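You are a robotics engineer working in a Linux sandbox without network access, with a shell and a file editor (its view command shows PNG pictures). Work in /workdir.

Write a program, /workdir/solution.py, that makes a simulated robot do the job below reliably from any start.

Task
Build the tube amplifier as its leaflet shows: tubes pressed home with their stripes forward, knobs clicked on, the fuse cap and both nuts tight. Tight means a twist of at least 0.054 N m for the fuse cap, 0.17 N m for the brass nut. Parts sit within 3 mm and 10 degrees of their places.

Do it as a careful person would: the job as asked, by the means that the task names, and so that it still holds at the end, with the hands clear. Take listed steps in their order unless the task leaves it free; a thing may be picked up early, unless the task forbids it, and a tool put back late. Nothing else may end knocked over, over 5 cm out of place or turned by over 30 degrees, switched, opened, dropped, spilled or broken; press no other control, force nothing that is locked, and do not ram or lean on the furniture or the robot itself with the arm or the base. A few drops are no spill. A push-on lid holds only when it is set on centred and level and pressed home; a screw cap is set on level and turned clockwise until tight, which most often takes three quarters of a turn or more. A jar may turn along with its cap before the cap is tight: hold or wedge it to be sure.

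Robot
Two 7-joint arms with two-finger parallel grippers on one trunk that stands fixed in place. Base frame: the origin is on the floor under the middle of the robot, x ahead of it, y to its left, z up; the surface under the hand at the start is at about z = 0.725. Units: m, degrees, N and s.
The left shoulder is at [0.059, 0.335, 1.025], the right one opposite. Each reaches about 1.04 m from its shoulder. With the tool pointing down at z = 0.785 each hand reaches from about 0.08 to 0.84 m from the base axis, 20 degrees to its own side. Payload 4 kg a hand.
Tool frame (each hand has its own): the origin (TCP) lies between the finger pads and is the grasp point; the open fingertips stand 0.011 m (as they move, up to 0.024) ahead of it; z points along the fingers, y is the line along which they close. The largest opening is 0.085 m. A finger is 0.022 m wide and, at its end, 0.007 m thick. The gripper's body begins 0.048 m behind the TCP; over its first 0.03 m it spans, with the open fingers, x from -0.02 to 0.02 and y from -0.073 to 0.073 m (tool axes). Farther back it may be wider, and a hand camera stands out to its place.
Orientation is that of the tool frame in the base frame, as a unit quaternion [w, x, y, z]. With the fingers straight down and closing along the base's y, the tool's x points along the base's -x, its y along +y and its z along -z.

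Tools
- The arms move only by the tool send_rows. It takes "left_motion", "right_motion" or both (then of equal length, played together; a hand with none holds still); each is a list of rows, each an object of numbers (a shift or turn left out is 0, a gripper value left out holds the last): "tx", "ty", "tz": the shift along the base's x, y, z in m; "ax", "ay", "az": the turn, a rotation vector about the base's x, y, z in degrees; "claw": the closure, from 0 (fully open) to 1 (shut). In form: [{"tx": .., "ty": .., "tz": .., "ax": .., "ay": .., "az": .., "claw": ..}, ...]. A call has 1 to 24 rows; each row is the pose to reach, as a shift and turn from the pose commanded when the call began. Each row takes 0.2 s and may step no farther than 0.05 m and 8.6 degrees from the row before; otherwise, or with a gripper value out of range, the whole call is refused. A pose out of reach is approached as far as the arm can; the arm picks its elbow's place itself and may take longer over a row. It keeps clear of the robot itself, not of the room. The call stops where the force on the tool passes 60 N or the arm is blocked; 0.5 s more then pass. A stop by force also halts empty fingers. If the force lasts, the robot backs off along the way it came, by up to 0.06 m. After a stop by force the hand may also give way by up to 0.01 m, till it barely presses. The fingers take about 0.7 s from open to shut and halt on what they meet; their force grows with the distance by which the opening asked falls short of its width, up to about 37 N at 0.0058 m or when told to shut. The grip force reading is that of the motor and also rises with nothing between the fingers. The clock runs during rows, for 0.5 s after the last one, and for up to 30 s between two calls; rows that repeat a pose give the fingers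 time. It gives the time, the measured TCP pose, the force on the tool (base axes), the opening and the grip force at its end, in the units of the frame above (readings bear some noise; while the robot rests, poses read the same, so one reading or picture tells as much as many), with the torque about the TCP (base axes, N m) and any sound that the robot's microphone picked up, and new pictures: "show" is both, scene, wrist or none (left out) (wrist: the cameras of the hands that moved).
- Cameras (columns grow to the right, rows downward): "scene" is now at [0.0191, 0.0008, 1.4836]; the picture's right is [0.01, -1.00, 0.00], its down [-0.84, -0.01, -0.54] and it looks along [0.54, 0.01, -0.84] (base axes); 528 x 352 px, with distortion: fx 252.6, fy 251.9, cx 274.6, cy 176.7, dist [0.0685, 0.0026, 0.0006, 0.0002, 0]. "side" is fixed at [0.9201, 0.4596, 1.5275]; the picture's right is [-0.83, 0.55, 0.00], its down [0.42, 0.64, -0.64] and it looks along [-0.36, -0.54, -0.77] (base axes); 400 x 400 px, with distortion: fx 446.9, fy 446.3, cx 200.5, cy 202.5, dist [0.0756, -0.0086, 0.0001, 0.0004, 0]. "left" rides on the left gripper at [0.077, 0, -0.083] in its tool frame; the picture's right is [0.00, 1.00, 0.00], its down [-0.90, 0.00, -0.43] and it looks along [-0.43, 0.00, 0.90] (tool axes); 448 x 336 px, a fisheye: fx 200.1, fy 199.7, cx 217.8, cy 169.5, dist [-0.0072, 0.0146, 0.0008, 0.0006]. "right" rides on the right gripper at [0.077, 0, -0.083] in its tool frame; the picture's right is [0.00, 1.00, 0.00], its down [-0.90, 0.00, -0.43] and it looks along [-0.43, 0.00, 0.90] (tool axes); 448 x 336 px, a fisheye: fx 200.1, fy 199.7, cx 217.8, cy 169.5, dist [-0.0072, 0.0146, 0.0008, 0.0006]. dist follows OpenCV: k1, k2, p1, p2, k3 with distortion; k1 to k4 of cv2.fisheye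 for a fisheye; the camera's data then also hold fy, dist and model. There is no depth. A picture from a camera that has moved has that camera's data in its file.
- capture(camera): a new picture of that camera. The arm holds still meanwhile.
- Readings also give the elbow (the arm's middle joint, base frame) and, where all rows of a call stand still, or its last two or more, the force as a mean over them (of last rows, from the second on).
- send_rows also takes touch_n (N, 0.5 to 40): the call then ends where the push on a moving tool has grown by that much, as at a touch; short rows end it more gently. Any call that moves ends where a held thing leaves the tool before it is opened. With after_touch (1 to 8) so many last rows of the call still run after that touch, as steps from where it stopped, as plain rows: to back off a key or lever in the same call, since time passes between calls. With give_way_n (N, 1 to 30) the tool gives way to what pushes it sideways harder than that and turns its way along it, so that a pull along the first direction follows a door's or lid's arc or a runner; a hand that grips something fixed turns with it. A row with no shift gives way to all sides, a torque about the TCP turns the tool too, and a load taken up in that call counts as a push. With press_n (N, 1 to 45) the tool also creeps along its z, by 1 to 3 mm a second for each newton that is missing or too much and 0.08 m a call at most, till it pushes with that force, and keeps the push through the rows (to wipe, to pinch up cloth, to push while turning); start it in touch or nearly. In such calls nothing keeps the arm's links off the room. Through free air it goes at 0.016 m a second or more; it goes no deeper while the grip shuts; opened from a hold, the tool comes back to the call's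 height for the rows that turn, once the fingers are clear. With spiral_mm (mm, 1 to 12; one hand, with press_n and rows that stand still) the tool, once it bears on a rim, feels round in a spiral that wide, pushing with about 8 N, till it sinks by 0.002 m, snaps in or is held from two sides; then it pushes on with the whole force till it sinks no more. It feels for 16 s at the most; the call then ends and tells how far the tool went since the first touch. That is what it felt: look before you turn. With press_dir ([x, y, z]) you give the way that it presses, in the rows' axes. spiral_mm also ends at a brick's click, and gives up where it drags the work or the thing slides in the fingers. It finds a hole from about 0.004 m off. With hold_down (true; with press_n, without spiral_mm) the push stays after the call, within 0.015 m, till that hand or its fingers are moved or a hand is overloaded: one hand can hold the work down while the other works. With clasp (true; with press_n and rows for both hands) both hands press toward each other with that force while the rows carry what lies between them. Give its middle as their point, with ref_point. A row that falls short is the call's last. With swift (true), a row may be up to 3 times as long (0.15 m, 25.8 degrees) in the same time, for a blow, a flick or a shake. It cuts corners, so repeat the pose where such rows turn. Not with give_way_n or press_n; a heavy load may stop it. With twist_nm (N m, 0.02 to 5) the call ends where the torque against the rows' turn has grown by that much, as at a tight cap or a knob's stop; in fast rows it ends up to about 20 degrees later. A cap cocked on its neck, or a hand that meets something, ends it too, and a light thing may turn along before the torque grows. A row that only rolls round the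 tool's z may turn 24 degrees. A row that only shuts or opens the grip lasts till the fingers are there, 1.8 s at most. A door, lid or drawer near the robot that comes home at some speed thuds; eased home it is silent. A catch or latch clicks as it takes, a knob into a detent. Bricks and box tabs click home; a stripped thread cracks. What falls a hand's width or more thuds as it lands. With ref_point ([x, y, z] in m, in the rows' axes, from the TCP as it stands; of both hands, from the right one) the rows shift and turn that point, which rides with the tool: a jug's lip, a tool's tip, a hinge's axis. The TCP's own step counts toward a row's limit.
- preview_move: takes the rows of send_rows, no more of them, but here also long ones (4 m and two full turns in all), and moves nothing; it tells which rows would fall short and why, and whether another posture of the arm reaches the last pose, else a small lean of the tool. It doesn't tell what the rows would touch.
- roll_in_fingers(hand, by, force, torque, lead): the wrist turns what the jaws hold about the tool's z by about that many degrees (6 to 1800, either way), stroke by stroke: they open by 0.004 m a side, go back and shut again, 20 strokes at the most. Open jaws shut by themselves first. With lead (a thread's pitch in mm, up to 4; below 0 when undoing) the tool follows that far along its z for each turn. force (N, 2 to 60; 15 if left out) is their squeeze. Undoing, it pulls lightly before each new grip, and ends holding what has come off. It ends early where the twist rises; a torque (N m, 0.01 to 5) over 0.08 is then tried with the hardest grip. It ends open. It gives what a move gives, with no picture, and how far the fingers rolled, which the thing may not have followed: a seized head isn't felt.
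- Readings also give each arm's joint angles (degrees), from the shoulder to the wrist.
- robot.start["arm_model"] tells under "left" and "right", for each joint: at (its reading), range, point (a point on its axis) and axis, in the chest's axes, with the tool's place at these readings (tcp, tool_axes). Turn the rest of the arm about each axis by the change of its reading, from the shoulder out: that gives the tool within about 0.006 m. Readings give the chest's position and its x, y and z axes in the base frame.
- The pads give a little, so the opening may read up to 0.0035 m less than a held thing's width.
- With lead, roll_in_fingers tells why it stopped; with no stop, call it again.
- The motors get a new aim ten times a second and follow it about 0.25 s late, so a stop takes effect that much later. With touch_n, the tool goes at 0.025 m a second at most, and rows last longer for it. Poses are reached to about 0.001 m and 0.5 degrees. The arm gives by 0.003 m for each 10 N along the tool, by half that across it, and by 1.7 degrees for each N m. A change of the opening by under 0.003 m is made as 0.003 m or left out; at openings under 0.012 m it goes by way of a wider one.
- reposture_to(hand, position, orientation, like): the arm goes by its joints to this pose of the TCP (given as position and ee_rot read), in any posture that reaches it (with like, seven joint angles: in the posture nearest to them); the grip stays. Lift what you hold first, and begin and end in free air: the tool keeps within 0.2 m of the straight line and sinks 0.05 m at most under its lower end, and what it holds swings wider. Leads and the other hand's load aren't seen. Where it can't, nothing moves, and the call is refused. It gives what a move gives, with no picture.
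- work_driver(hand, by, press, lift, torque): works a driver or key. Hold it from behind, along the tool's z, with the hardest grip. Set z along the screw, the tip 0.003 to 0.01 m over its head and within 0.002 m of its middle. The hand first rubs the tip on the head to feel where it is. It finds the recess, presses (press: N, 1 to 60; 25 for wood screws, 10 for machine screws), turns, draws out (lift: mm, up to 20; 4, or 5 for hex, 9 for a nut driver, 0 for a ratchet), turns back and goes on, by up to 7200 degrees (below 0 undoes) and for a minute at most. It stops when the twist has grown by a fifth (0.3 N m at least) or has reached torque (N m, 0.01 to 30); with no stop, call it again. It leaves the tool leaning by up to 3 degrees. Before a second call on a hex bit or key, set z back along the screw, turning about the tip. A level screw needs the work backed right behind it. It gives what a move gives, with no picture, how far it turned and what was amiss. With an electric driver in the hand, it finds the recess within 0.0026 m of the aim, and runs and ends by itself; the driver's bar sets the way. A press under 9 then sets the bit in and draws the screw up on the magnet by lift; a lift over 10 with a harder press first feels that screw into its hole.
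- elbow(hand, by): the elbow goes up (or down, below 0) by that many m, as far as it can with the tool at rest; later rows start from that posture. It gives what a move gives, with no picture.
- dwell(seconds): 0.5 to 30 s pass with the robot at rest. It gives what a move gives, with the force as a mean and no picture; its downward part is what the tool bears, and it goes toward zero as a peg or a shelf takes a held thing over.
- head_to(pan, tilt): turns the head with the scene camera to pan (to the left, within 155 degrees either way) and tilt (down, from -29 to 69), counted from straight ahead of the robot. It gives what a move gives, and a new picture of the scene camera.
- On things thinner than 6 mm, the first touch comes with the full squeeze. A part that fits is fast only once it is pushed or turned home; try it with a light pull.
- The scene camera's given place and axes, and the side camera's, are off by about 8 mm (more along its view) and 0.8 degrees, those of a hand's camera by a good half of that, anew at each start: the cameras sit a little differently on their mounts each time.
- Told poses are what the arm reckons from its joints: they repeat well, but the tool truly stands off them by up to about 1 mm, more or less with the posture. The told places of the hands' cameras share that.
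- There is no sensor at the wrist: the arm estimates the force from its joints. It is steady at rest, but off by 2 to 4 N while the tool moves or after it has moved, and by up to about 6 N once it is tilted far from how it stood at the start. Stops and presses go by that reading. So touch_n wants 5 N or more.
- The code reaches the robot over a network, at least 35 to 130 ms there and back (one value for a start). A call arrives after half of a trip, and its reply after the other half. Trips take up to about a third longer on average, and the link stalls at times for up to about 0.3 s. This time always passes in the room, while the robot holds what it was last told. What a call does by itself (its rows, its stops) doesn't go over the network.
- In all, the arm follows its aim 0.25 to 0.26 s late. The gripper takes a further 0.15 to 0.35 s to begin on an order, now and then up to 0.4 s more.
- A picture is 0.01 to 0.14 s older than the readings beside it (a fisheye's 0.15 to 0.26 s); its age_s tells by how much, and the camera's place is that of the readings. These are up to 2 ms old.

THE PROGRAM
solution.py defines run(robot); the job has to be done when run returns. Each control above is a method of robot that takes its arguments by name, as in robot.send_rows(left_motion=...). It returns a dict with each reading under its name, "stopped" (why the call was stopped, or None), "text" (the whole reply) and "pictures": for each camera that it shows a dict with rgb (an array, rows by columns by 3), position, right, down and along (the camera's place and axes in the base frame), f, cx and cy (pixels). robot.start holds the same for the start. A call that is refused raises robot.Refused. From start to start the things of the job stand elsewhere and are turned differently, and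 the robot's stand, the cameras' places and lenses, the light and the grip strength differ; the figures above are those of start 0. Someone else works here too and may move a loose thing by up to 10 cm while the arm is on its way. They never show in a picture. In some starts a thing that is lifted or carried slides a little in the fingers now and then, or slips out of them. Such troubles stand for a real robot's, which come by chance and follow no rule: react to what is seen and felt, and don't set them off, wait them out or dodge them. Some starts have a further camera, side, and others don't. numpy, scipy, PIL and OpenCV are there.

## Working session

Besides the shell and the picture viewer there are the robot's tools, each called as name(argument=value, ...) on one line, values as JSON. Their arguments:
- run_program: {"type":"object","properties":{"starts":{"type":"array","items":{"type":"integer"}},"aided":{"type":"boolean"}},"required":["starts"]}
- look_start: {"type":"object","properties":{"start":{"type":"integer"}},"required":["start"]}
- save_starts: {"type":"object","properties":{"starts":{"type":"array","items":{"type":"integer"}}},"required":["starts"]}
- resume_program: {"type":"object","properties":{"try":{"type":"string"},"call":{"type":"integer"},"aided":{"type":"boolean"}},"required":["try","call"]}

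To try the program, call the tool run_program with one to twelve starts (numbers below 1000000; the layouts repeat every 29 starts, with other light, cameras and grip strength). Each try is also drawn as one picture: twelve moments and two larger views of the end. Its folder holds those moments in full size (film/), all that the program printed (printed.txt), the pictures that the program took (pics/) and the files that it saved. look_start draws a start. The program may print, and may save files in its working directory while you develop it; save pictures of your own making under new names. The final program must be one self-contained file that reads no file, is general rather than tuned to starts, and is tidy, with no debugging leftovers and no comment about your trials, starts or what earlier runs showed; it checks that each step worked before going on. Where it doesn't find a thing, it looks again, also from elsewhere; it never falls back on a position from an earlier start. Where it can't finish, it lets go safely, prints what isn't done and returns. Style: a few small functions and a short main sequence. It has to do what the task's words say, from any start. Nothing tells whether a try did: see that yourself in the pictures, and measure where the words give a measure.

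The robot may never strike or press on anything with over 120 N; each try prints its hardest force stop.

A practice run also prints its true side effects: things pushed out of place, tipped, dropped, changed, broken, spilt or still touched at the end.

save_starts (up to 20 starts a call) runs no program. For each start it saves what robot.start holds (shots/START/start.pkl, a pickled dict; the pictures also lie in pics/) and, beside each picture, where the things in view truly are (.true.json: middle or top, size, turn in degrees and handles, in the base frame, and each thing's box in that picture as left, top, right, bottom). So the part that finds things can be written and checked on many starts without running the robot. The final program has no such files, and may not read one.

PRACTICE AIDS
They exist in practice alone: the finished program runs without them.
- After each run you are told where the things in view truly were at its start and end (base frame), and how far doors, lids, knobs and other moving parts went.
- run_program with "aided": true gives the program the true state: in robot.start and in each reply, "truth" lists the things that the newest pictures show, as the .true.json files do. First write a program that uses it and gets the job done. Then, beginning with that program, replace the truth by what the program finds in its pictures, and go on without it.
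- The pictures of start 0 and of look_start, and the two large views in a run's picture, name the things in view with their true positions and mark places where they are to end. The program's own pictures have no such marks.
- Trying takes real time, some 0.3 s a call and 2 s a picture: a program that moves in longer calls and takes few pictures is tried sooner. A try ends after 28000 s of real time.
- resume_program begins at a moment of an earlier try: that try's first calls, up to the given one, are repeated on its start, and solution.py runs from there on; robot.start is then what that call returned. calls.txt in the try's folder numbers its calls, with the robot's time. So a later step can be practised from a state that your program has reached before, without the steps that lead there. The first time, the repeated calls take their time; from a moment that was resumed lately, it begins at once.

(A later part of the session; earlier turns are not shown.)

```bash
cd /workdir && cat src/f_parts.py
```

```text
# --- Seeing the parts ---

# Colours as log red/green, log blue/green and log green against the top plate's colour: mean, then spread.
TONES = {
    'mat': [(-0.47, -0.10, -0.8, 0.06, 0.05, 0.4), (-0.17, -0.17, -0.7, 0.12, 0.05, 0.35)],
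    'wood': [(0.11, -0.18, -0.25, 0.03, 0.045, 0.25), (0.17, -0.28, -0.5, 0.035, 0.05, 0.3), (0.2, -0.38, -1.1, 0.04, 0.08, 0.3)],
    'plain': [(0.0, 0.0, 0.0, 0.035, 0.04, 0.22)],
    'cloth': [(0.56, -0.42, -0.9, 0.05, 0.06, 0.2), (0.62, -0.54, -1.4, 0.06, 0.09, 0.35), (0.35, -0.33, -0.7, 0.1, 0.07, 0.25)],
    'black': [(-0.04, 0.11, -1.1, 0.04, 0.04, 0.35), (0.02, 0.02, -1.5, 0.05, 0.05, 0.35), (0.05, -0.14, -2.1, 0.15, 0.11, 0.4)],
    'steel': [(-0.035, 0.11, -0.2, 0.035, 0.05, 0.4), (0.0, 0.04, -0.7, 0.035, 0.05, 0.35)],
    'brass': [(0.22, -0.98, -0.55, 0.05, 0.13, 0.35), (0.25, -1.3, -1.5, 0.17, 0.22, 0.45), (0.06, -0.65, 0.05, 0.08, 0.17, 0.16)],
    'orange': [(0.52, -0.51, -0.55, 0.05, 0.07, 0.22), (0.58, -0.66, -1.1, 0.06, 0.12, 0.3)],
    'red': [(0.77, 0.01, -1.2, 0.09, 0.05, 0.2), (0.55, 0.04, -0.9, 0.11, 0.05, 0.2), (0.86, -0.15, -1.8, 0.13, 0.12, 0.35)],
    'brown': [(0.4, -0.16, -1.35, 0.06, 0.07, 0.22), (0.24, 0.0, -0.9, 0.07, 0.05, 0.26), (0.48, -0.3, -1.85, 0.07, 0.09, 0.3)],
}
# For each material, the tones that speak for it and those that speak against it.
MATERIALS = {
    'black': ('black', 'mat wood plain cloth red brown'), 'steel': ('steel', 'mat wood plain cloth black'),
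    'brass': ('brass', 'mat wood cloth'), 'orange': ('orange', 'wood brass brown red black'),
    'red': ('red', 'wood cloth brown black'), 'brown': ('brown', 'wood cloth red black mat'),
    'white': ('steel plain', 'mat wood cloth black'), 'grey': ('black steel', 'mat wood cloth red'),
    'mat': ('mat', 'wood plain cloth black'), 'floor': ('mat wood plain', 'cloth black brass red brown'),
    'cloth': ('cloth', 'mat wood black brass red brown'),
}


def find_whites(views, chassis, mat):
    """The colour that the top plate shows and, judged by the mat, the one that it would show if it were not overexposed."""
    points, shown = plane_grid(mat[0] + UP * MAT_Z, mat[1], 0.12, 0.25, 0.01), deck_colour(views, chassis)
    colours = np.concatenate([view.sample(points)[view.shows(points)] for view in views]) + 4
    green = colours[colours[:, 1] > 1.15 * colours[:, 0]]
    if len(green) < 20:
        raise Trouble('the mat was not found')
    white = np.median(green, 0) * np.exp([1.25, 0.8, 0.92])
    return np.float32([shown, np.maximum(white * max(1, (shown[2] + 4) / white[2]) - 4, shown)])


def evidence(view, whites, hidden):
    """For each material a map from -1000 (something else) to 1000, one above the other; 0 where the picture is hidden."""
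    smooth, (shown, white) = cv2.GaussianBlur(view.rgb, (0, 0), 0.7), whites
    smooth += (white - shown) * np.clip(10 * (smooth / shown)[..., [1, 1, 2]] - 9, 0, 1) + 4
    red, green, blue = np.log(smooth / (white + 4)).transpose(2, 0, 1)
    features, grain = (red - green, blue - green, green), (1.5 / smooth[..., 1]) ** 2
    density = dict.fromkeys(TONES, 0)
    for name, tones in TONES.items():
        for tone in tones:
            variances = [spread ** 2 + grain for spread in tone[3:]]
            distance = sum((f - mean) ** 2 / v for f, mean, v in zip(features, tone, variances))
            density[name] += (1 + distance / 12) ** -7.5 / np.sqrt(np.prod(variances, 0))
    odds = [[sum(density[name] for name in names.split()) for names in sides] for sides in MATERIALS.values()]
    maps = [cv2.GaussianBlur((pro - con - 3) / (pro + con + 3) * ~hidden, (0, 0), 1.0) for pro, con in odds]
    return np.int16(1000 * np.vstack(maps))


def hidden_by(view, balls):
    """Which pixels lie outside the lens's circle or behind the balls (x, y, z, radius)."""
    outside = np.hypot(*(np.indices(view.rgb.shape[:2]) - view.centre[::-1, None, None])) > 212
    hidden, (at, axes) = np.uint8(outside & view.fisheye), view.pose()
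    for ball, pixel in zip(balls, view.project(balls[:, :3])):
        distance = np.linalg.norm(ball[:3] - at)
        if (ball[:3] - at) @ axes[:, 2] > max(0.3 * distance, ball[3]):
            cv2.circle(hidden, np.round(pixel).astype(int), int(view.focal[0] * np.arcsin(ball[3] / distance) + 2), 1, -1)
    return hidden > 0


def edge_map(view, hidden):
    """The edges of a picture, as vectors of length up to 1 whose angle is twice that of the edge's normal."""
    logs = np.log(cv2.GaussianBlur(view.rgb, (0, 0), 0.7) + 14)
    slope = cv2.Scharr(logs, -1, 1, 0) / 32 + 1j * cv2.Scharr(logs, -1, 0, 1) / 32
    doubled = (slope ** 2).mean(2) + 2 * ((slope - slope.mean(2, keepdims=True)) ** 2).mean(2)
    strength = np.sqrt(np.abs(doubled)).astype(np.float32)
    doubled *= ~hidden / (strength + 1e-6) / (cv2.dilate(strength, np.ones((5, 5))) + 0.03)
    return doubled.astype(np.complex64)


def studied(view, whites, balls):
    """The view, with its maps of materials, of edges and of what the balls leave clear."""
    hidden = hidden_by(view, balls)
    view.evidence, view.edges, view.clear = evidence(view, whites, hidden), edge_map(view, hidden), np.float32(~hidden)
    return view


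def turned_surface(profile, step):
    """Rows (point, normal times area) of a profile of pairs (radius, height) that is turned about z."""
    rows = []
    for (r0, z0), (r1, z1) in zip(profile, profile[1:]):
        count = max(round(np.hypot(r1 - r0, z1 - z0) / step), 1)
        for share in (np.arange(count) + 0.5) / count:
            radius, z = r0 + share * (r1 - r0), z0 + share * (z1 - z0)
            around = max(round(2 * np.pi * radius / step), 4)
            area = 2 * np.pi * radius / around / count
            rows += [np.r_[radius * out + z * UP, (out * (z1 - z0) - UP * (r1 - r0)) * area]
                     for out in map(heading, (np.arange(around) + share) * 360 / around)]
    return np.array(rows)


def turned_lines(profile, creases=True):
    """Rows (point, direction times length, the normals on both sides, whether it shows off the outline too)."""
    rows, spans = [], list(zip(profile, profile[1:]))
    for angle in range(0, 360, 15):
        out, normals = heading(angle), []
        for (r0, z0), (r1, z1) in spans:
            normals.append(out * (z1 - z0) - UP * (r1 - r0))
            sides = [heading(angle + half) * (z1 - z0) - UP * (r1 - r0) for half in (-7.5, 7.5)]
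            count, run = int(np.ceil(abs(z1 - z0) / 5)), out * (r1 - r0) + UP * (z1 - z0)
            rows += [np.r_[out * r0 + UP * z0 + run * (i + 0.5) / count, run / count, *sides, 0] for i in range(count)]
        rows += [np.r_[out * r + UP * z, cross(UP, out) * r * np.radians(15), before, after, creases]
                 for (r, z), before, after in zip(profile[1:], normals, normals[1:])]
    return np.array(rows)


def drum(radius, low, high):
    return [(0, low), (radius, low), (radius, high), (0, high)]


def body(material, radius, low, high, step, weight=1.0):
    """Patches (surface, material, weight) that ask for a material in a cylinder, and for none of it just outside."""
    smaller = radius * (radius + high - low) / (radius + 4) / (radius + high - low + 12)
    return [(turned_surface(drum(radius, low, high), step), material, 1.7 * weight),
            (turned_surface(drum(radius + 4, low - 4, high + 4), 1.3 * step), material, -1.45 * smaller * weight)]


def circle(radius, z):
    """The line of a circle on an end face."""
    return turned_lines([(radius + 1, z), (radius, z), (radius - 1, z)][::1 if z > 0 else -1])


def box_model(size, step):
    """The surface and the lines of a box."""
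    surface, lines = [], []
    for axis in range(3):
        u, v, w = np.roll(np.diag(size), -axis, 0)
        along, across = ((np.arange(n) + 0.5) / n - 0.5 for n in np.ceil(np.linalg.norm([u, v], axis=1) / step))
        surface += [np.r_[a * u + b * v + side * w / 2, side * cross(u, v) / len(along) / len(across)]
                    for a in along for b in across for side in (-1, 1)]
        lines += [np.r_[a * u + i * v / 2 + j * w / 2, u / len(along), i * v, j * w, 1]
                  for a in along for i in (-1, 1) for j in (-1, 1)]
    return np.array(surface), np.array(lines)


class Kind:
    """A kind of part, given in mm. Its frame lies in its middle, with z up as it is built in.
    signs (material, radius, height on its axis) are the blobs by which it is first noticed."""

    def __init__(self, name, size, signs, patches, lines, hull=None):
        self.name, self.size, self.signs, self.round = name, np.array(size) / 1000, signs, size[0] == size[1]
        self.width, self.height = self.size[1:]
        self.surface = np.vstack([surface for surface, _, _ in patches]).astype(np.float32)
        self.material = np.concatenate([[list(MATERIALS).index(m)] * len(s) for s, m, _ in patches])
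        self.weight = np.concatenate([[w] * len(s) for s, _, w in patches]).astype(np.float32)
        self.lines = np.vstack(lines).astype(np.float32)
        rings = hull or [(size[0] / 2, -size[2] / 2), (size[0] / 2, size[2] / 2)]
        self.hull = (np.array([r * heading(a) + z * UP for r, z in rings for a in range(0, 360, 24)]) / 1000 if self.round
                     else np.array([[x, y, z] for x in np.linspace(-1, 1, 11) for y in (-1, 1) for z in (-1, 1)]) * self.size / 2)


def cover_kind():
    surface, lines = box_model([74, 42, 40], 7)
    return Kind('cover', (74, 42, 40), [('red', 22, 0)], [(surface, 'red', 1.3), (box_model([84, 52, 50], 9)[0], 'red', -0.5)], [lines])


def tube_kind(name, width, height, base, glass):
    foot, top = -height / 2, height / 2
    glass = [(r, foot + z) for r, z in glass]
    patches = [(turned_surface(drum(15.5, foot + 12.4, foot + 31.4)[:3], 6), base, 1.7),
               (turned_surface(drum(19.5, foot + 9, foot + 31.4)[:3], 7), base, -0.85),
               (turned_surface(drum(6, foot + 40, top - 19)[1:3], 5), 'black', 1.7),
               (turned_surface(drum(11, foot + 42, top - 21)[1:3], 7), 'black', -0.55),
               (turned_surface(glass[-4:], 5), 'grey', 1.2), (turned_surface(drum(7, foot + 2, foot + 12)[:3], 6), 'grey', 0.4)]
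    lines = [turned_lines(drum(15.5, foot + 12.4, foot + 31.4)), turned_lines(glass, False),
             turned_lines([(6.3, foot + 41), (6.3, top - 19)]), turned_lines([(0, foot), (3.5, foot + 1), (3.5, foot + 4)], False)]
    return Kind(name, (width, width, height), [(base, 14, foot + 22), ('black', 9, 10)], patches, lines,
                [(4, foot), (15.5, foot + 12.4), (15.5, foot + 31.4)] + glass[1:-1])


def plate_kind():
    surface, lines = box_model([258, 56, 5], 7)
    holes = [(side * x, radius) for side in (-1, 1) for x, radius in ((22, 17.5), (64, 21.3), (117, 3.4))]
    through = np.any([np.hypot(surface[:, 0] - x, surface[:, 1]) < radius for x, radius in holes], 0)
    patches = [(surface[~through], 'steel', 1.5), (surface[through], 'steel', -0.5), (box_model([268, 66, 5], 12)[0], 'steel', -0.4)]
    return Kind('guard plate', (258, 56, 5), [('steel', 22, 0)], patches,
                [lines] + [circle(radius, z) + np.eye(13)[0] * x for x, radius in holes for z in (-2.5, 2.5)])


COVER = cover_kind()
FUSE = Kind('fuse', (6, 6, 32), [('white', 6, 0)],
            body('white', 3, -16, 16, 2.5) + [(turned_surface(drum(11, -22, 22), 6), 'white', -0.25)], [turned_lines(drum(3, -16, 16))])
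FUSE_END = Kind('fuse', (6, 6, 32), [], body('white', 3, 10, 16, 2), [turned_lines(drum(3, 10, 16)), turned_lines([(2.9, -2), (2.9, 10)])])
STAND = Kind('stand', (18, 18, 32), [], body('mat', 9, -16, -4, 4, -1), [turned_lines(drum(9, -16, -4)), FUSE_END.lines])
CAP = Kind('fuse cap', (20, 20, 20), [('orange', 6, 10), ('black', 10, 0)], body('black', 9.8, -10, 10, 4)
           + [(turned_surface([(6.5, 10), (0, 10)], 3), material, weight) for material, weight in (('black', -1.7), ('orange', 1.3))],
           [turned_lines(drum(9.8, -10, 10)), circle(6.2, 10), circle(6.2, -10)])
SMALL_TUBE = tube_kind('small tube', 32, 77, 'brown', [(14.3, 33), (14.3, 66), (11.5, 73), (5, 77), (0, 77.5)])
LARGE_TUBE = tube_kind('large tube', 38, 98, 'black', [(14, 33), (18.3, 50), (19, 64), (13.3, 83), (12.8, 88), (11.5, 93), (6, 98), (0, 98.5)])
SPACER = Kind('spacer', (15, 15, 34), [('white', 7, 0)], body('white', 7.5, -17, 17, 3.5),
              [turned_lines(drum(7.5, -17, 17)), circle(3, 17), circle(3, -17)])
PLATE = plate_kind()
NUT = Kind('nut', (22, 22, 12), [('brass', 10, 0)], body('brass', 11, -6, 6, 4),
           [turned_lines(drum(11, -6, 6)), circle(2.8, 6), circle(2.8, -6)])
KNOB = Kind('knob', (24, 24, 17), [('black', 11, 0)], body('black', 11.8, -8.5, 8.5, 4), [turned_lines(drum(11.8, -8.5, 8.5))])
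TUBE_RACK = Kind('rack', RACK.half * 2000, [], [(box_model(RACK.half * 2000, 7)[0], 'mat', -1)], [box_model(RACK.half * 2000, 7)[1]])
TUBES, SYMMETRIC = (SMALL_TUBE, LARGE_TUBE), (FUSE, SPACER, PLATE)
FASTENED = TUBES + (KNOB, CAP, NUT)
HANDLED = 2  # The merit of a part that a hand has just left.


class Part:
    """A part and its pose. merit tells how well pictures bore it out: about 1 as a rule, and about 0.5 or less for a mistake."""

    def __init__(self, kind, at, axes, merit=0.0):
        self.kind, self.at, self.axes, self.merit, self.examined = kind, at, axes, merit, False

    @property
    def tilt(self):
        return angle_between(self.axes[:, 2], UP)

    def moved(self, pose):
        return Part(self.kind, pose[0] + pose[1] @ self.at, pose[1] @ self.axes, self.merit)

    def upturned(self):
        return Part(self.kind, self.at, self.axes @ turn(X, 180), self.merit)

    def righted(self, up):
        """If both ends look alike, the part with that one taken for its top which points more this way."""
        return self.upturned() if self.kind in SYMMETRIC + (NUT,) and self.axes[:, 2] @ up < 0 else self

    def solid(self):
        return Solid(self.at, self.axes, self.kind.size / 2, self.kind.round, loose=True)


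def colour_match(kind, places, frames, views):
    """For each pose, how much area (mm², mean of the views) has the part's colours, and what share of its area that is."""
    places, frames, normals = places.astype(np.float32), frames.astype(np.float32), kind.surface[:, 3:]
    points = places[:, None] + kind.surface[:, :3] / 1000 @ frames.transpose(0, 2, 1)
    area = whole = 0
    for view in views:
        towards = unit(view.pose()[0] - places).astype(np.float32)
        facing = np.einsum('nij,ni->nj', frames, towards) @ normals.T
        weights = np.maximum(facing, 0) * kind.weight
        if kind is SPACER:
            skyward = 2 * facing * (frames[:, 2] @ normals.T) / (normals ** 2).sum(1) - towards[:, 2:]
            weights *= np.clip(0.5 + skyward, 0, 1)
        uv, rows = view.project(points), len(view.rgb)
        row = np.clip(uv[..., 1], 0, rows - 1) + (rows * kind.material).astype(np.float32)
        area = area + (weights * cv2.remap(view.evidence, uv[..., 0], row, cv2.INTER_LINEAR)).sum(1) / 1000
        whole = whole + np.abs(weights).sum(1)
    return area / len(views), area / (whole + 1e-9)


def edge_match(kind, places, frames, views):
    """For each pose, what length (mm, mean of the views) of the part's lines shows as edges, and what share that is."""
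    lines, length, whole = kind.lines, 0, 0
    for view in views:
        eye = np.einsum('nij,ni->nj', frames, view.pose()[0] - places).astype(np.float32) * 1000
        first, second = (eye @ n.T > (n * lines[:, :3]).sum(1) for n in (lines[:, 6:9], lines[:, 9:12]))
        pose, line = np.nonzero((first != second) | (first & (lines[:, 12] > 0)))
        ends = np.stack([lines[line, :3], lines[line, :3] + lines[line, 3:6] / 10], 1) / 1000
        uv = view.project((places[pose, None] + ends @ frames[pose].transpose(0, 2, 1)).astype(np.float32))
        run = (uv[:, 1] - uv[:, 0]) @ [1, 1j] * (10 / view.focal[0] * np.linalg.norm(eye, axis=1))[pose]
        seen = ndimage.map_coordinates(view.edges, uv[:, 0, ::-1].T, order=1)
        length = length + np.bincount(pose, -(seen * np.conj(run) ** 2).real / (np.abs(run) + 1e-6), len(places))
        whole = whole + np.bincount(pose, np.abs(run), len(places))
    return length / len(views), length / (whole + 1e-9)


def afloat(kind, places, frames, floors):
    """For each pose, the gap between the part and what it would rest on; below 0 where it is sunk in."""
    points = places[:, None] + kind.hull @ frames.transpose(0, 2, 1)
    reach = np.linalg.norm(places - places[0], axis=1).max() + kind.size.max() / 2
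    near = [floor for floor in floors if floor.distance(np.r_[places[0, :2], floor.at[2]]) < reach]
    return np.min([floor.distance(points).min(1) for floor in near or floors], 0)


def evolve(score, places, frames, shift, twist, rounds, keep):
    """Improve the poses by random shifts and turns (spreads along the base's axes) that shrink from round to round."""
    random, scores = np.random.default_rng(0), score(places, frames)
    for step in 0.62 ** np.arange(rounds):
        best = np.argsort(-scores)[:keep]
        size = (len(best), 240 // keep, 3)
        steps = step * random.uniform(0.2, 1.3, size[:2] + (1,))
        places = places[best, None] + random.normal(size=size) * shift * steps * (np.arange(size[1]) > 0)[:, None]
        turns = random.normal(size=size) * np.radians(twist) * steps * (np.arange(size[1]) > 0)[:, None]
        frames = Rotation.from_rotvec(turns.reshape(-1, 3)).as_matrix().reshape(size + (3,)) @ frames[best, None]
        scores = score(places.reshape(-1, 3), frames.reshape(-1, 3, 3)).reshape(size[:2])
        pick = np.arange(len(best)), scores.argmax(1)
        places, frames, scores = places[pick], frames[pick], scores[pick]
    return places, frames


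def rated(kind, at, axes, views):
    poses = kind, at[None], axes[None], views
    usual = 0.8 if kind in TUBES + (FUSE_END, SPACER) else 1.12
    return Part(kind, at, axes, (colour_match(*poses)[1][0] + 1.3 * edge_match(*poses)[1][0]) / usual)


def scorer(kind, views, floors, lines):
    """A function that scores poses by their colours, by their lines with this weight, and by how they rest."""
    area = kind.size.max() * kind.width * 1e6

    def score(places, frames):
        askew = np.abs(frames[:, 2, 2]) * np.sqrt(1 - np.minimum(frames[:, 2, 2] ** 2, 1))
        doubt = 0.25 * np.tanh(np.abs(afloat(kind, places, frames, floors)) / 0.005) ** 1.5 + 0.06 * np.minimum(askew / 0.2, 1)
        doubt += 0.01 * (1 - frames[:, 2, 2]) + 0.3 * (frames[:, 2, 2] < -0.5) * (kind in TUBES)
        total = colour_match(kind, places, frames, views)[0] / area - doubt
        return total + lines * edge_match(kind, places, frames, views)[0] / np.sqrt(area) if lines else total

    return score


def settle(kind, places, frames, views, floors):
    """The best pose near these."""
    places, frames = evolve(scorer(kind, views, floors, 0.6), places, frames, 0.002, 7, 3, min(len(places), 16))
    places, frames = evolve(scorer(kind, views, floors, 1.2), places, frames, 0.001, 4, 5, min(len(places), 3))
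    best = scorer(kind, views, floors, 1.2)(places, frames).argmax()
    return rated(kind, places[best], frames[best], views)


def resting_poses(kind, near, reach, floors, height, count):
    """Random poses of such a part on the floors, with the point at this height on its axis near a place."""
    random = np.random.default_rng(1)
    tilts = random.choice([0, 0, 0, 90, 90, 90, 90, 180, 20, 35, 55, 75, 105, 150], count)
    angles = np.c_[random.uniform(0, 360, count), tilts, random.choice([0, 90], count)]
    frames = Rotation.from_euler('ZYZ', angles, degrees=True).as_matrix()
    places = near + random.normal(size=(count, 3)) * [reach / 2, reach / 2, 0] - frames[:, :, 2] * height / 1000
    places[:, 2] = near[2] + kind.height
    for _ in range(4):
        places[:, 2] -= afloat(kind, places, frames, floors)
    return places, frames


def fit_part(kind, views, near, reach, floors, height=0, guess=None):
    """The best pose of such a part, lying anyhow with the point at this height on its axis near a place."""
    places, frames = resting_poses(kind, near, reach, floors, height, 1200)
    places, frames = evolve(scorer(kind, views, floors, 0), places, frames, reach / 3, 14, 3, 16)
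    if guess:
        places[-1], frames[-1] = guess.at, guess.axes
    return settle(kind, places, frames, views, floors)


def polish(part, views, shift):
    """The part, shifted a little so that its lines lie on the edges in the views."""
    def score(places, frames):
        return edge_match(part.kind, places, frames, views)[0]

    return Part(part.kind, evolve(score, part.at[None], part.axes[None], shift, 0, 4, 1)[0][0], part.axes)


def material_map(view, material):
    return np.split(view.evidence, len(MATERIALS))[list(MATERIALS).index(material)] / np.float32(1000)


def mosaic(views, grid, material):
    """The evidence for a material at a grid of points, mostly from the nearest views."""
    total = weight = 0
    for view in views:
        nearness = (3 * np.linalg.norm(grid - view.pose()[0], axis=-1)) ** -6
        total = total + nearness * view.sample(grid, material_map(view, material))
        weight = weight + nearness * view.sample(grid, view.clear)
    return (total / (weight + 0.003)).astype(np.float32)


def blobs(views, sign, grid, known):
    """Places (strength, point) of a level grid where there is a blob of a material, and none of the known solids."""
    material, radius, _ = sign
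    free = np.all([solid.distance(grid * [1, 1, 0] + UP * solid.at[2]) > 0.004 for solid in known], 0)
    image = np.where(free, mosaic(views, grid, material), np.float32(-0.6))
    strength = cv2.GaussianBlur(image, (0, 0), radius / 5) - cv2.GaussianBlur(image, (0, 0), radius / 1.5)
    tops = (strength == cv2.dilate(strength, np.ones((7, 7)))) & (strength > 0.2) & free
    steps = [np.round(1.25 * radius * heading(angle)[:2]).astype(int) for angle in range(0, 180, 10)]
    ridge = np.max([np.minimum(np.roll(strength, step, (0, 1)), np.roll(strength, -step, (0, 1))) for step in steps], 0)
    return list(zip((strength - 0.8 * np.maximum(ridge, 0))[tops], grid[tops]))


def best_views(views, point, count, screens):
    """A few near views that show the point from different sides, past the screens."""
    def cost(view):
        way = view.pose()[0] - point
        around = point + np.array([[heading(a) * 0.012 for a in range(0, 360, 60)]])
        alike = sum(max(0, 1 - angle_between(way, other.pose()[0] - point) / 35) for other in chosen)
        hidden = 1 - view.sample(around, view.clear).mean() + 0.3 * screened(point, view.pose()[0], screens)
        return np.linalg.norm(way) + 0.15 * alike + hidden

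    chosen = []
    for _ in range(min(count, len(views))):
        view = min((view for view in views if view not in chosen), key=cost)
        chosen += [view] if cost(view) < 0.8 or not chosen else []
    return chosen


def top_shows(part, views):
    """Above 0 where a knob's top shows its white pointer or a cap's its orange spot, below 0 where it shows none."""
    radii = np.arange(0.004, 0.0095, 0.001) if part.kind is KNOB else np.arange(0.001, 0.005, 0.001)
    spokes = np.array([[heading(a) * r for r in radii] for a in range(0, 360, 6)])
    face, total = part.at + (spokes + UP * part.kind.height / 2) @ part.axes.T, 0
    for view in views:
        facing, logs = unit(view.pose()[0] - part.at) @ part.axes[:, 2], np.log(view.sample(face) + 10)
        light = np.median(logs[..., 2], 1)
        streak = light - np.maximum(np.roll(light, 6), np.roll(light, -6))
        sign = streak.max() - 0.25 if part.kind is KNOB else np.mean(logs[..., 0] - logs[..., 2]) - 0.6
        total += max(facing - 0.3, 0) * view.sample(face, view.clear).mean() * np.clip(sign, -0.2, 0.4)
    return total


def mouth_shows(cover, views):
    """How plainly the cover's lower face shows a light rim round a shaded hollow: about 0.5 if it does, else about 0.1."""
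    face, signs = plane_grid(cover.at - cover.axes[:, 2] * 0.0205, cover.axes, 0.044, 0.028, 0.001), [0]
    for view in views:
        way = unit(face[28, 44] - view.pose()[0]) @ cover.axes
        if way[2] > 0.25 and view.sample(face, view.clear).mean() > 0.9:
            red, green, _ = view.sample(face).transpose(2, 0, 1)
            paint, light = np.log(np.maximum(red - green, 0) + 10), np.log(red[14:43, 22:67] + 8)
            profiles = np.median(paint[:, 19:70], 1), np.median(paint[18:39], 0)
            rims = [np.max(side[4:12] - side[8:16]) for profile in profiles for side in (profile, profile[::-1])]
            signs.append(np.median(rims) + max(np.sign(way[1]) * (np.median(light[-8:]) - np.median(light[:8])), 0) / 2)
    return max(signs)
```

```bash
cd /workdir && cat src/g_cell.py
```

```text
# --- Looking round the work ---

class Cell:
    """The robot, and what is known of the work in front of it."""

    def __init__(self, robot, seats):
        self.robot, self.reply, self.snaps, self.random = robot, robot.start, 0, np.random.default_rng(0)
        self.arms = Arm(self, 'left'), Arm(self, 'right')
        self.mat = self.leaflet = self.chassis = self.table = self.unsure = None
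        self.seats, self.fitted, self.parts, self.failed_grips = list(seats), [], [], []
        self.strayed, self.searches, self.troubles, self.stagings = set(), 0, 0, 0

    @property
    def wall(self):
        return self.mat[0][1] - 0.58 if self.mat else -0.5

    def ground(self):
        return [solid.moved(self.mat) for solid in GROUND]

    def amplifier(self):
        return [solid.moved(self.chassis) for solid in chassis_solids() + self.fitted]

    def tops(self):
        return [solid for solid in self.amplifier() if not solid.cylinder]

    def floors(self):
        """What a loose part may rest on."""
        return self.ground() + [solid.moved(self.mat) for solid in PLATE_RESTS + RACK_TOP] + self.tops()

    def obstacles(self, but=None):
        fixtures = [solid.moved(self.mat) for solid in ROOM + PLATE_RESTS + [RACK, FUSE_STAND]] + [LEAFLET.moved(self.leaflet or self.mat)]
        return fixtures + self.amplifier() + [part.solid() for part in self.parts if part is not but]

    def in_the_way(self):
        if not self.chassis:
            return GROUND[:1]
        return self.ground() + self.obstacles() + [solid.moved(self.mat) for solid in CLUTTER]

    def screens(self, point):
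        """What may hide a point from a camera."""
        solids = self.amplifier() + [part.solid() for part in self.parts if part.kind.height > 0.03 and part.merit > 0.75]
        return [solid for solid in solids if 0.002 < solid.distance(point) < 0.1]

    def off_limits(self, kind):
        """Where no loose part of this kind can be; on the chassis only if one has strayed from a hand."""
        return ([solid.moved(self.mat) for solid in OFF_LIMITS + [BY_THE_TRAY] * (self.searches < 2)]
                + [solid.moved(self.leaflet) for solid in [BEHIND_LEAFLET] + [LEAFLET_FOOT] * (kind in TUBES)]
                + [OVER_DECK.moved(self.chassis)] * (kind not in self.strayed))

    def in_sight(self, view, point):
        """Whether a point lies in the picture with nothing known in front of it."""
        way = point + np.arange(0.008, 0.11, 0.005)[:, None] * unit(view.pose()[0] - point)
        balls = np.vstack([placed(carried_balls(arm), arm.at, arm.axes) for arm in self.arms if arm.hold] or [np.zeros((0, 4))])
        return (view.shows(point) and all(solid.distance(way).min() > 0.002 for solid in self.amplifier()[1:])
                and np.all(np.linalg.norm(way[:, None] - balls[:, :3], axis=2) > balls[:, 3]))

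    def failures(self, part):
        """The tool's axes in the grips that have failed about where a part is."""
        return [axes for place, axes in self.failed_grips if apart(part.at, place) < 0.02]

    def wanted(self, kind):
        return sum(seat.kind is kind for seat in self.seats)


def picture(arm):
    hands = np.vstack([placed(hand_balls(each.opening), each.at, each.axes) for each in arm.cell.arms])
    return studied(arm.capture(), arm.whites, hands)


def go_look(arm, target, distance, **wishes):
    """Bring the camera to where it shows the target, if there is such a place."""
    pose = viewpoint(arm, target, distance, **wishes)
    try:
        if pose:
            travel(arm, *pose)
    except Trouble:
        arm.line(*raised(arm, arm.aim, arm.aim[0][2] + 0.05))
        return False
    return bool(pose)


def nearer_arm(cell, point):
    return cell.arms[int(point[1] < 0)]


def outward(arm, point):
    return angle_about(UP, X, (point - arm.shoulder) * [1, 1, 0])


def find_mat(views, near, reach, yaws, cell):
    def pattern(x, y):
        outside = np.maximum(np.abs(x) - 0.14, np.abs(y) - 0.27)
        return -np.tanh(outside / cell) * (np.abs(outside) < 6 * cell)

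    grid = plane_grid(np.r_[near[:2], MAT_Z], np.eye(3), reach + 0.31, reach + 0.31, cell)
    _, at, yaw = match_pattern(mosaic(views, grid, 'mat'), grid, pattern, 0.31, yaws)
    return at * [1, 1, 0], turn(UP, yaw)


def find_leaflet(views, mat):
    """The leaflet's frame, by the white band that its lower part makes."""
    guess = LEAFLET.moved(mat)
    grid = plane_grid(guess.at - guess.axes @ [0.012, 0, 0.115], guess.axes[:, 1:], 0.36, 0.02, 0.004)
    band = np.repeat([-1, 1, 0.15, 1, -1], [8, 8, 89, 8, 8])
    middle = grid[0, np.convolve(mosaic(views, grid, 'white').mean(0), band, 'same').argmax()]
    return mat[0] + mat[1][:, 1] * ((middle - guess.at) @ mat[1][:, 1]), mat[1]


def overview(cell, pan=0):
    """Find the chassis and the mat roughly, with the head's camera."""
    for arm in cell.arms:
        park(arm)
    cell.reply = cell.robot.head_to(pan=pan, tilt=50)
    view, middle = View(cell.reply['pictures']['scene'], np.zeros(6)), np.array([0.58, 0, 0])
    chassis = search_chassis(view, middle, 0.24, range(0, 360, 4), 0.004)
    studied(view, [deck_colour([view], chassis)] * 2, np.zeros((0, 4)))
    cell.chassis, cell.mat = chassis, cell.mat or find_mat([view], middle, 0.22, range(-20, 21, 2), 0.005)


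def view_chassis(cell, arms):
    """Views of the chassis from several sides."""
    views = []
    for arm in arms:
        for turned, slant, aside in ((-115, 28, 0.04), (-60, 12, -0.05), (180, 22, 0), (60, 12, 0.05), (115, 28, -0.04)):
            azimuth = outward(arm, cell.chassis[0]) + turned * arm.side
            if go_look(arm, cell.chassis[0] + aside * heading(azimuth + 90), 0.21, azimuth=azimuth, slant=slant):
                views.append((arm.capture(), arm, placed(hand_balls(arm.opening), arm.at, arm.axes)))
    return views


def place_chassis(cell, views, mounts=()):
    """Fit the chassis to near views; tell whether they bear it out."""
    yaw = angle_about(UP, X, cell.chassis[1][:, 0])
    poses = [search_chassis(view, cell.chassis[0], 0.035, yaw + np.arange(-8, 9, 2), 0.002) for view in views]
    for reach in (0.005, 0.0025, 0.0025):
        marks, counts = zip(*[chassis_marks(view, pose, reach, cell.in_sight) for view, pose in zip(views, poses)])
        cell.chassis, agreeing = fit_chassis(views, marks, cell.chassis, [0.05, 0.05, 0.1, 0.03, 0.03, 0.01], mounts)
        poses = [cell.chassis] * len(views)
    return agreeing > 0.45 * sum(counts)


def touch_deck(arm):
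    """The height of the chassis's origin, felt with closed fingertips."""
    spot = arm.cell.chassis[1] @ [0.03, 0.045, 0]
    at = arm.cell.chassis[0] + spot + UP * tip_ahead(0)
    axes = min((down(azimuth) for azimuth in range(0, 360, 30)), key=lambda axes: arm.strain(at, axes))
    preset(arm, 0)
    travel(arm, at + UP * 0.015, axes)
    if not arm.touch(at - UP * 0.008, 0.002):
        raise Trouble('the chassis is not where it seemed to be')
    height = arm.at[2] - tip_ahead(0) - spot[2]
    arm.line(at + UP * 0.04)
    return height


def calibrate(cell, attempt):
    """Find the chassis exactly, and with it how the hands' cameras sit and see colours. Gives the views."""
    for arm in cell.arms:
        arm.mount[:] = 0
    overview(cell, pan=(0, 15, -15)[attempt])
    cell.parts = stored_parts(cell)
    shots, mounts = view_chassis(cell, cell.arms), [arm.mount for arm in cell.arms]
    views = [view for view, _, _ in shots]
    if not place_chassis(cell, views, mounts):
        raise Trouble('the chassis was not found')
    marks = [chassis_marks(view, cell.chassis, 0.0025, cell.in_sight)[0] for view in views]
    felt = np.r_[cell.chassis[0][:2], touch_deck(cell.arms[1])], cell.chassis[1]
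    cell.chassis, _ = fit_chassis(views, marks, felt, [0.02, 0.02, 0.02, 0.01, 0.01, 0.0003], mounts)
    for arm in cell.arms:
        arm.whites = find_whites([view for view, taker, _ in shots if taker is arm], cell.chassis, cell.mat)
    return [studied(view, arm.whites, balls) for view, arm, balls in shots]


def track_chassis(cell, view):
    """Follow small shifts of the chassis; tell whether it is still about where it was."""
    pose = cell.chassis
    for reach in (0.005, 0.0025):
        marks, count = chassis_marks(view, pose, reach, cell.in_sight)
        pose, agreeing = fit_chassis([view], [marks], pose, [0.001, 0.001, 0.015, 0.002, 0.002, 0.0002])
    if agreeing >= max(0.45 * count, 8):
        cell.chassis = pose
    return agreeing >= 0.3 * count or count < 12


def likely_places(cell, views, kind, sign, grids, known, count):
    """Of so many blobs with a sign of this kind of part, rows (place, views of it), the likeliest first."""
    deck, tried = cell.amplifier()[0], []
    places = [blob for grid in grids[:-1] for blob in blobs(views, sign, grid, known + [deck])]
    if kind in cell.strayed:
        places += [blob for blob in blobs(views, sign, grids[-1], known) if deck.distance(blob[1]) < 0.011]
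    for strength, point in sorted(places, key=lambda blob: -blob[0]):
        if len(tried) < count and all(apart(point, other) > 0.014 for _, other, _ in tried):
            near = best_views(views, point, 3, cell.screens(point))
            colours = colour_match(kind, *resting_poses(kind, point, 0.008, cell.floors(), sign[2], 200), near)[1].max()
            tried.append((colours + 0.3 * strength, point, near))
    return [row[1:] for row in sorted(tried, key=lambda row: -row[0])]


def spot_parts(cell, views, kinds, near, reach, most):
    """Note the parts of these kinds that the views show within reach (x, y) of a point, trying so many places for each."""
    found, fixed = list(cell.parts), cell.amplifier()[1:]
    grids = [np.float32(plane_grid(np.r_[near[:2], z], np.eye(3), *reach, 0.003)) for z in (0.739, 0.749, 0.759, 0.769, 0.781)]
    for kind, sign in [(kind, sign) for kind in kinds for sign in kind.signs]:
        sure = [part for part in found if part.merit > 0.75]
        known = fixed + cell.off_limits(kind) + [part.solid() for part in sure if part.kind.size.max() > 0.07]
        for point, seen_in in likely_places(cell, views, kind, sign, grids, known, 4 * most)[:most]:
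            if not any(part.kind is kind and part.merit > 0.75 and part.solid().distance(point) < 0.008 for part in found):
                found.append(fit_part(kind, seen_in, point, 0.01, cell.floors(), sign[2]).righted(UP))
    cell.parts = []
    for part in sorted(found, key=lambda part: -part.merit - 0.35 * (part.kind.size.max() > 0.07)):
        rivals = [other.solid() for other in cell.parts if other.kind is part.kind or other.merit > 0.75]
        if (part.merit > 0.45 or part.examined) and all(solid.distance(part.at) > 0.003 for solid in fixed + cell.off_limits(part.kind) + rivals):
            cell.parts.append(part)


def survey(cell, wander=0.0):
    """Look over the table; with wander, from other places than before."""
    views = []
    for arm in cell.arms[::-1]:
        preset(arm, MAX_OPENING)
        for x, y, turned in ((-0.24, 0.12, 100), (-0.1, 0.29, 110), (0.1, 0.3, 150), (0.15, 0.16, 200), (0, 0.22, 260)):
            target = cell.mat[0] + [x, y * arm.side, MAT_Z] + wander * cell.random.uniform(-0.06, 0.06, 3) * [1, 1, 0]
            azimuth = outward(arm, target) + turned * arm.side + wander * cell.random.uniform(-90, 90)
            views += [picture(arm)] if go_look(arm, target, 0.26, azimuth=azimuth, slant=15) else []
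    return views


def stored_parts(cell):
    """The parts for which the mat has a rest, as if they stood there."""
    parts = [Part(kind, np.array([x, y, 0.7386 + kind.height / 2]), np.eye(3))
             for kind, x in ((SMALL_TUBE, 0.02), (LARGE_TUBE, 0.105)) for y in (0.18, 0.243)]
    parts += [Part(FUSE, FUSE_STAND.at + UP * 0.01, np.eye(3), 0.8), Part(PLATE, np.array([0.095, 0, 0.7495]), turn(UP, 90), 0.8)]
    return [part.moved(cell.mat) for part in parts]


def note_parts(cell, views):
    cell.parts = [part if part.merit else settle(part.kind, part.at[None], part.axes[None], best_views(views, part.at, 4, []), cell.floors())
                  for part in stored_parts(cell)]
    spot_parts(cell, views, [COVER, SMALL_TUBE, LARGE_TUBE, NUT, KNOB, CAP, SPACER], cell.mat[0], (0.33, 0.45), 7)


def take_stock(cell, views):
    """Find the mat exactly by its edges and its rack, then the leaflet, the bare table and the parts."""
    views = views + survey(cell)
    cell.mat = find_mat(views, cell.mat[0], 0.035, angle_about(UP, X, cell.mat[1][:, 0]) + np.arange(-3, 3.1, 0.5), 0.0015)
    guess = RACK.moved(cell.mat)
    rack = polish(Part(TUBE_RACK, guess.at, guess.axes), best_views(views, guess.at, 4, []), np.array([0.004, 0.004, 0]))
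    cell.mat = cell.mat[0] + rack.at - guess.at, cell.mat[1]
    cell.leaflet = find_leaflet(views, cell.mat)
    grid = plane_grid(cell.mat[0] + [-0.25, 0, TABLE_Z], np.eye(3), 0.08, 0.28, 0.02)
    cell.table = grid, ndimage.minimum_filter(mosaic(views, grid, 'floor'), 3)
    note_parts(cell, views)


def alike(cell, kind):
    """The kinds still to be fitted that could be taken for this one."""
    group = next((group for group in ((KNOB, CAP), TUBES) if kind in group), [kind])
    return [other for other in group if other is kind or cell.wanted(other)]


def refit(cell, guess, views):
    """The part that near views show best at the place of a guess."""
    if guess.kind is FUSE and apart(guess.at, FUSE_STAND.moved(cell.mat).at) < 0.008:
        at = evolve(scorer(STAND, views, cell.ground(), 1.2), guess.at[None], np.eye(3)[None], 0.003, 0, 7, 1)[0][0]
        return Part(FUSE, at, np.eye(3), rated(FUSE_END, at, np.eye(3), views).merit)
    sign = guess.kind.signs[0][2] * (guess.kind in TUBES)
    near = guess.at + guess.axes[:, 2] * sign / 1000
    part = max((fit_part(kind, views, near, 0.012, cell.floors(), sign, guess) for kind in alike(cell, guess.kind)), key=lambda p: p.merit)
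    if part.kind is COVER:
        ways = [Part(COVER, part.at, part.axes @ turn(X, angle), part.merit) for angle in (0, 90, 180, 270)]
        part = max(ways, key=lambda way: mouth_shows(way, views) + 0.3 * 0.85 ** cell.troubles * (way.tilt < 45))
    if part.kind in (KNOB, CAP) and top_shows(part.upturned(), views) > top_shows(part, views):
        part = part.upturned()
    if part.kind in TUBES:
        part.axes = frame(part.axes[:, 2], -Y)
    if part.kind is PLATE and abs(part.axes[2, 1]) < 0.14:
        part.axes = frame(cross(part.axes[:, 0], cross(UP, part.axes[:, 0])), part.axes[:, 0])
    remembered = part.kind is NUT and (guess.examined or guess.merit == HANDLED)
    return part.righted(UP + 2 * guess.axes[:, 2] * remembered)


def examine(cell, guess):
    """Look closely at a guess from three sides, two of them those that tell which way up it lies; look round it if it is poor."""
    arm, distance = nearer_arm(cell, guess.at), min(0.15 + 0.5 * guess.kind.size.max(), 0.22)
    screens = cell.screens(guess.at)
    preset(arm, MAX_OPENING)
    views = [picture(arm)] if go_look(arm, guess.at, distance, slant=8, screens=screens) else []
    telling = guess.axes[:, 2 if guess.kind.round else 1 + (45 < guess.tilt < 135)]
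    azimuth = angle_about(UP, X, telling) + 90 * (guess.kind in TUBES) if abs(telling[2]) < 0.8 else outward(arm, guess.at) + 100
    for turned in sorted((0, 180), key=lambda turned: -heading(azimuth + turned) @ arm.axes[:, 0]):
        if go_look(arm, guess.at, distance, azimuth=azimuth + turned, slant=36, unlike=views, screens=screens):
            views.append(picture(arm))
    cell.parts.remove(guess)
    part = refit(cell, guess, views) if views else None
    if part and part.merit > 0.3 and all(solid.distance(part.at) > 0 for solid in cell.off_limits(part.kind)):
        part.examined = True
        cell.parts = [other for other in cell.parts if part.solid().distance(other.at) > 0 or other.merit > 0.58 > part.merit] + [part]
    if part and (part.merit < 0.58 or not part.examined):
        spot_parts(cell, views, alike(cell, guess.kind), guess.at, (0.13, 0.13), 3)
    return part, views


def locate(cell, kind):
    """A loose part of this kind, closely seen, and the views of it. The longer the search, the poorer a find may be."""
    def promise(part):
        on_top = min(top.distance(part.at) for top in cell.tops()) < part.kind.size.max() / 2 + 0.003 and part.at[2] > DECK_Z
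        home = RACK.moved(cell.mat).at if kind in TUBES else cell.mat[0]
        return part.merit + on_top - 0.5 * apart(part.at, home) - 0.2 * len(cell.failures(part)) - 0.45 * (part.kind is not kind)

    def will_do(part):
        return part in cell.parts and part.kind is kind and part.merit > least

    for search, least in enumerate((0.58, 0.4, 0.35, 0.3)):
        for _ in range(5):
            guesses = [part for part in cell.parts if will_do(part) or part.kind in alike(cell, kind) and not part.examined]
            if guesses and promise(guess := max(guesses, key=promise)) > 0.3 - 0.3 * search:
                part, views = examine(cell, guess)
                if will_do(part):
                    return part, views
        if search < 3 and cell.searches < 8:
            cell.searches += 1
            spot_parts(cell, survey(cell, 1.0), alike(cell, kind), cell.mat[0], (0.4, 0.52), 10)
    raise Trouble(f'no {kind.name} was found')
```

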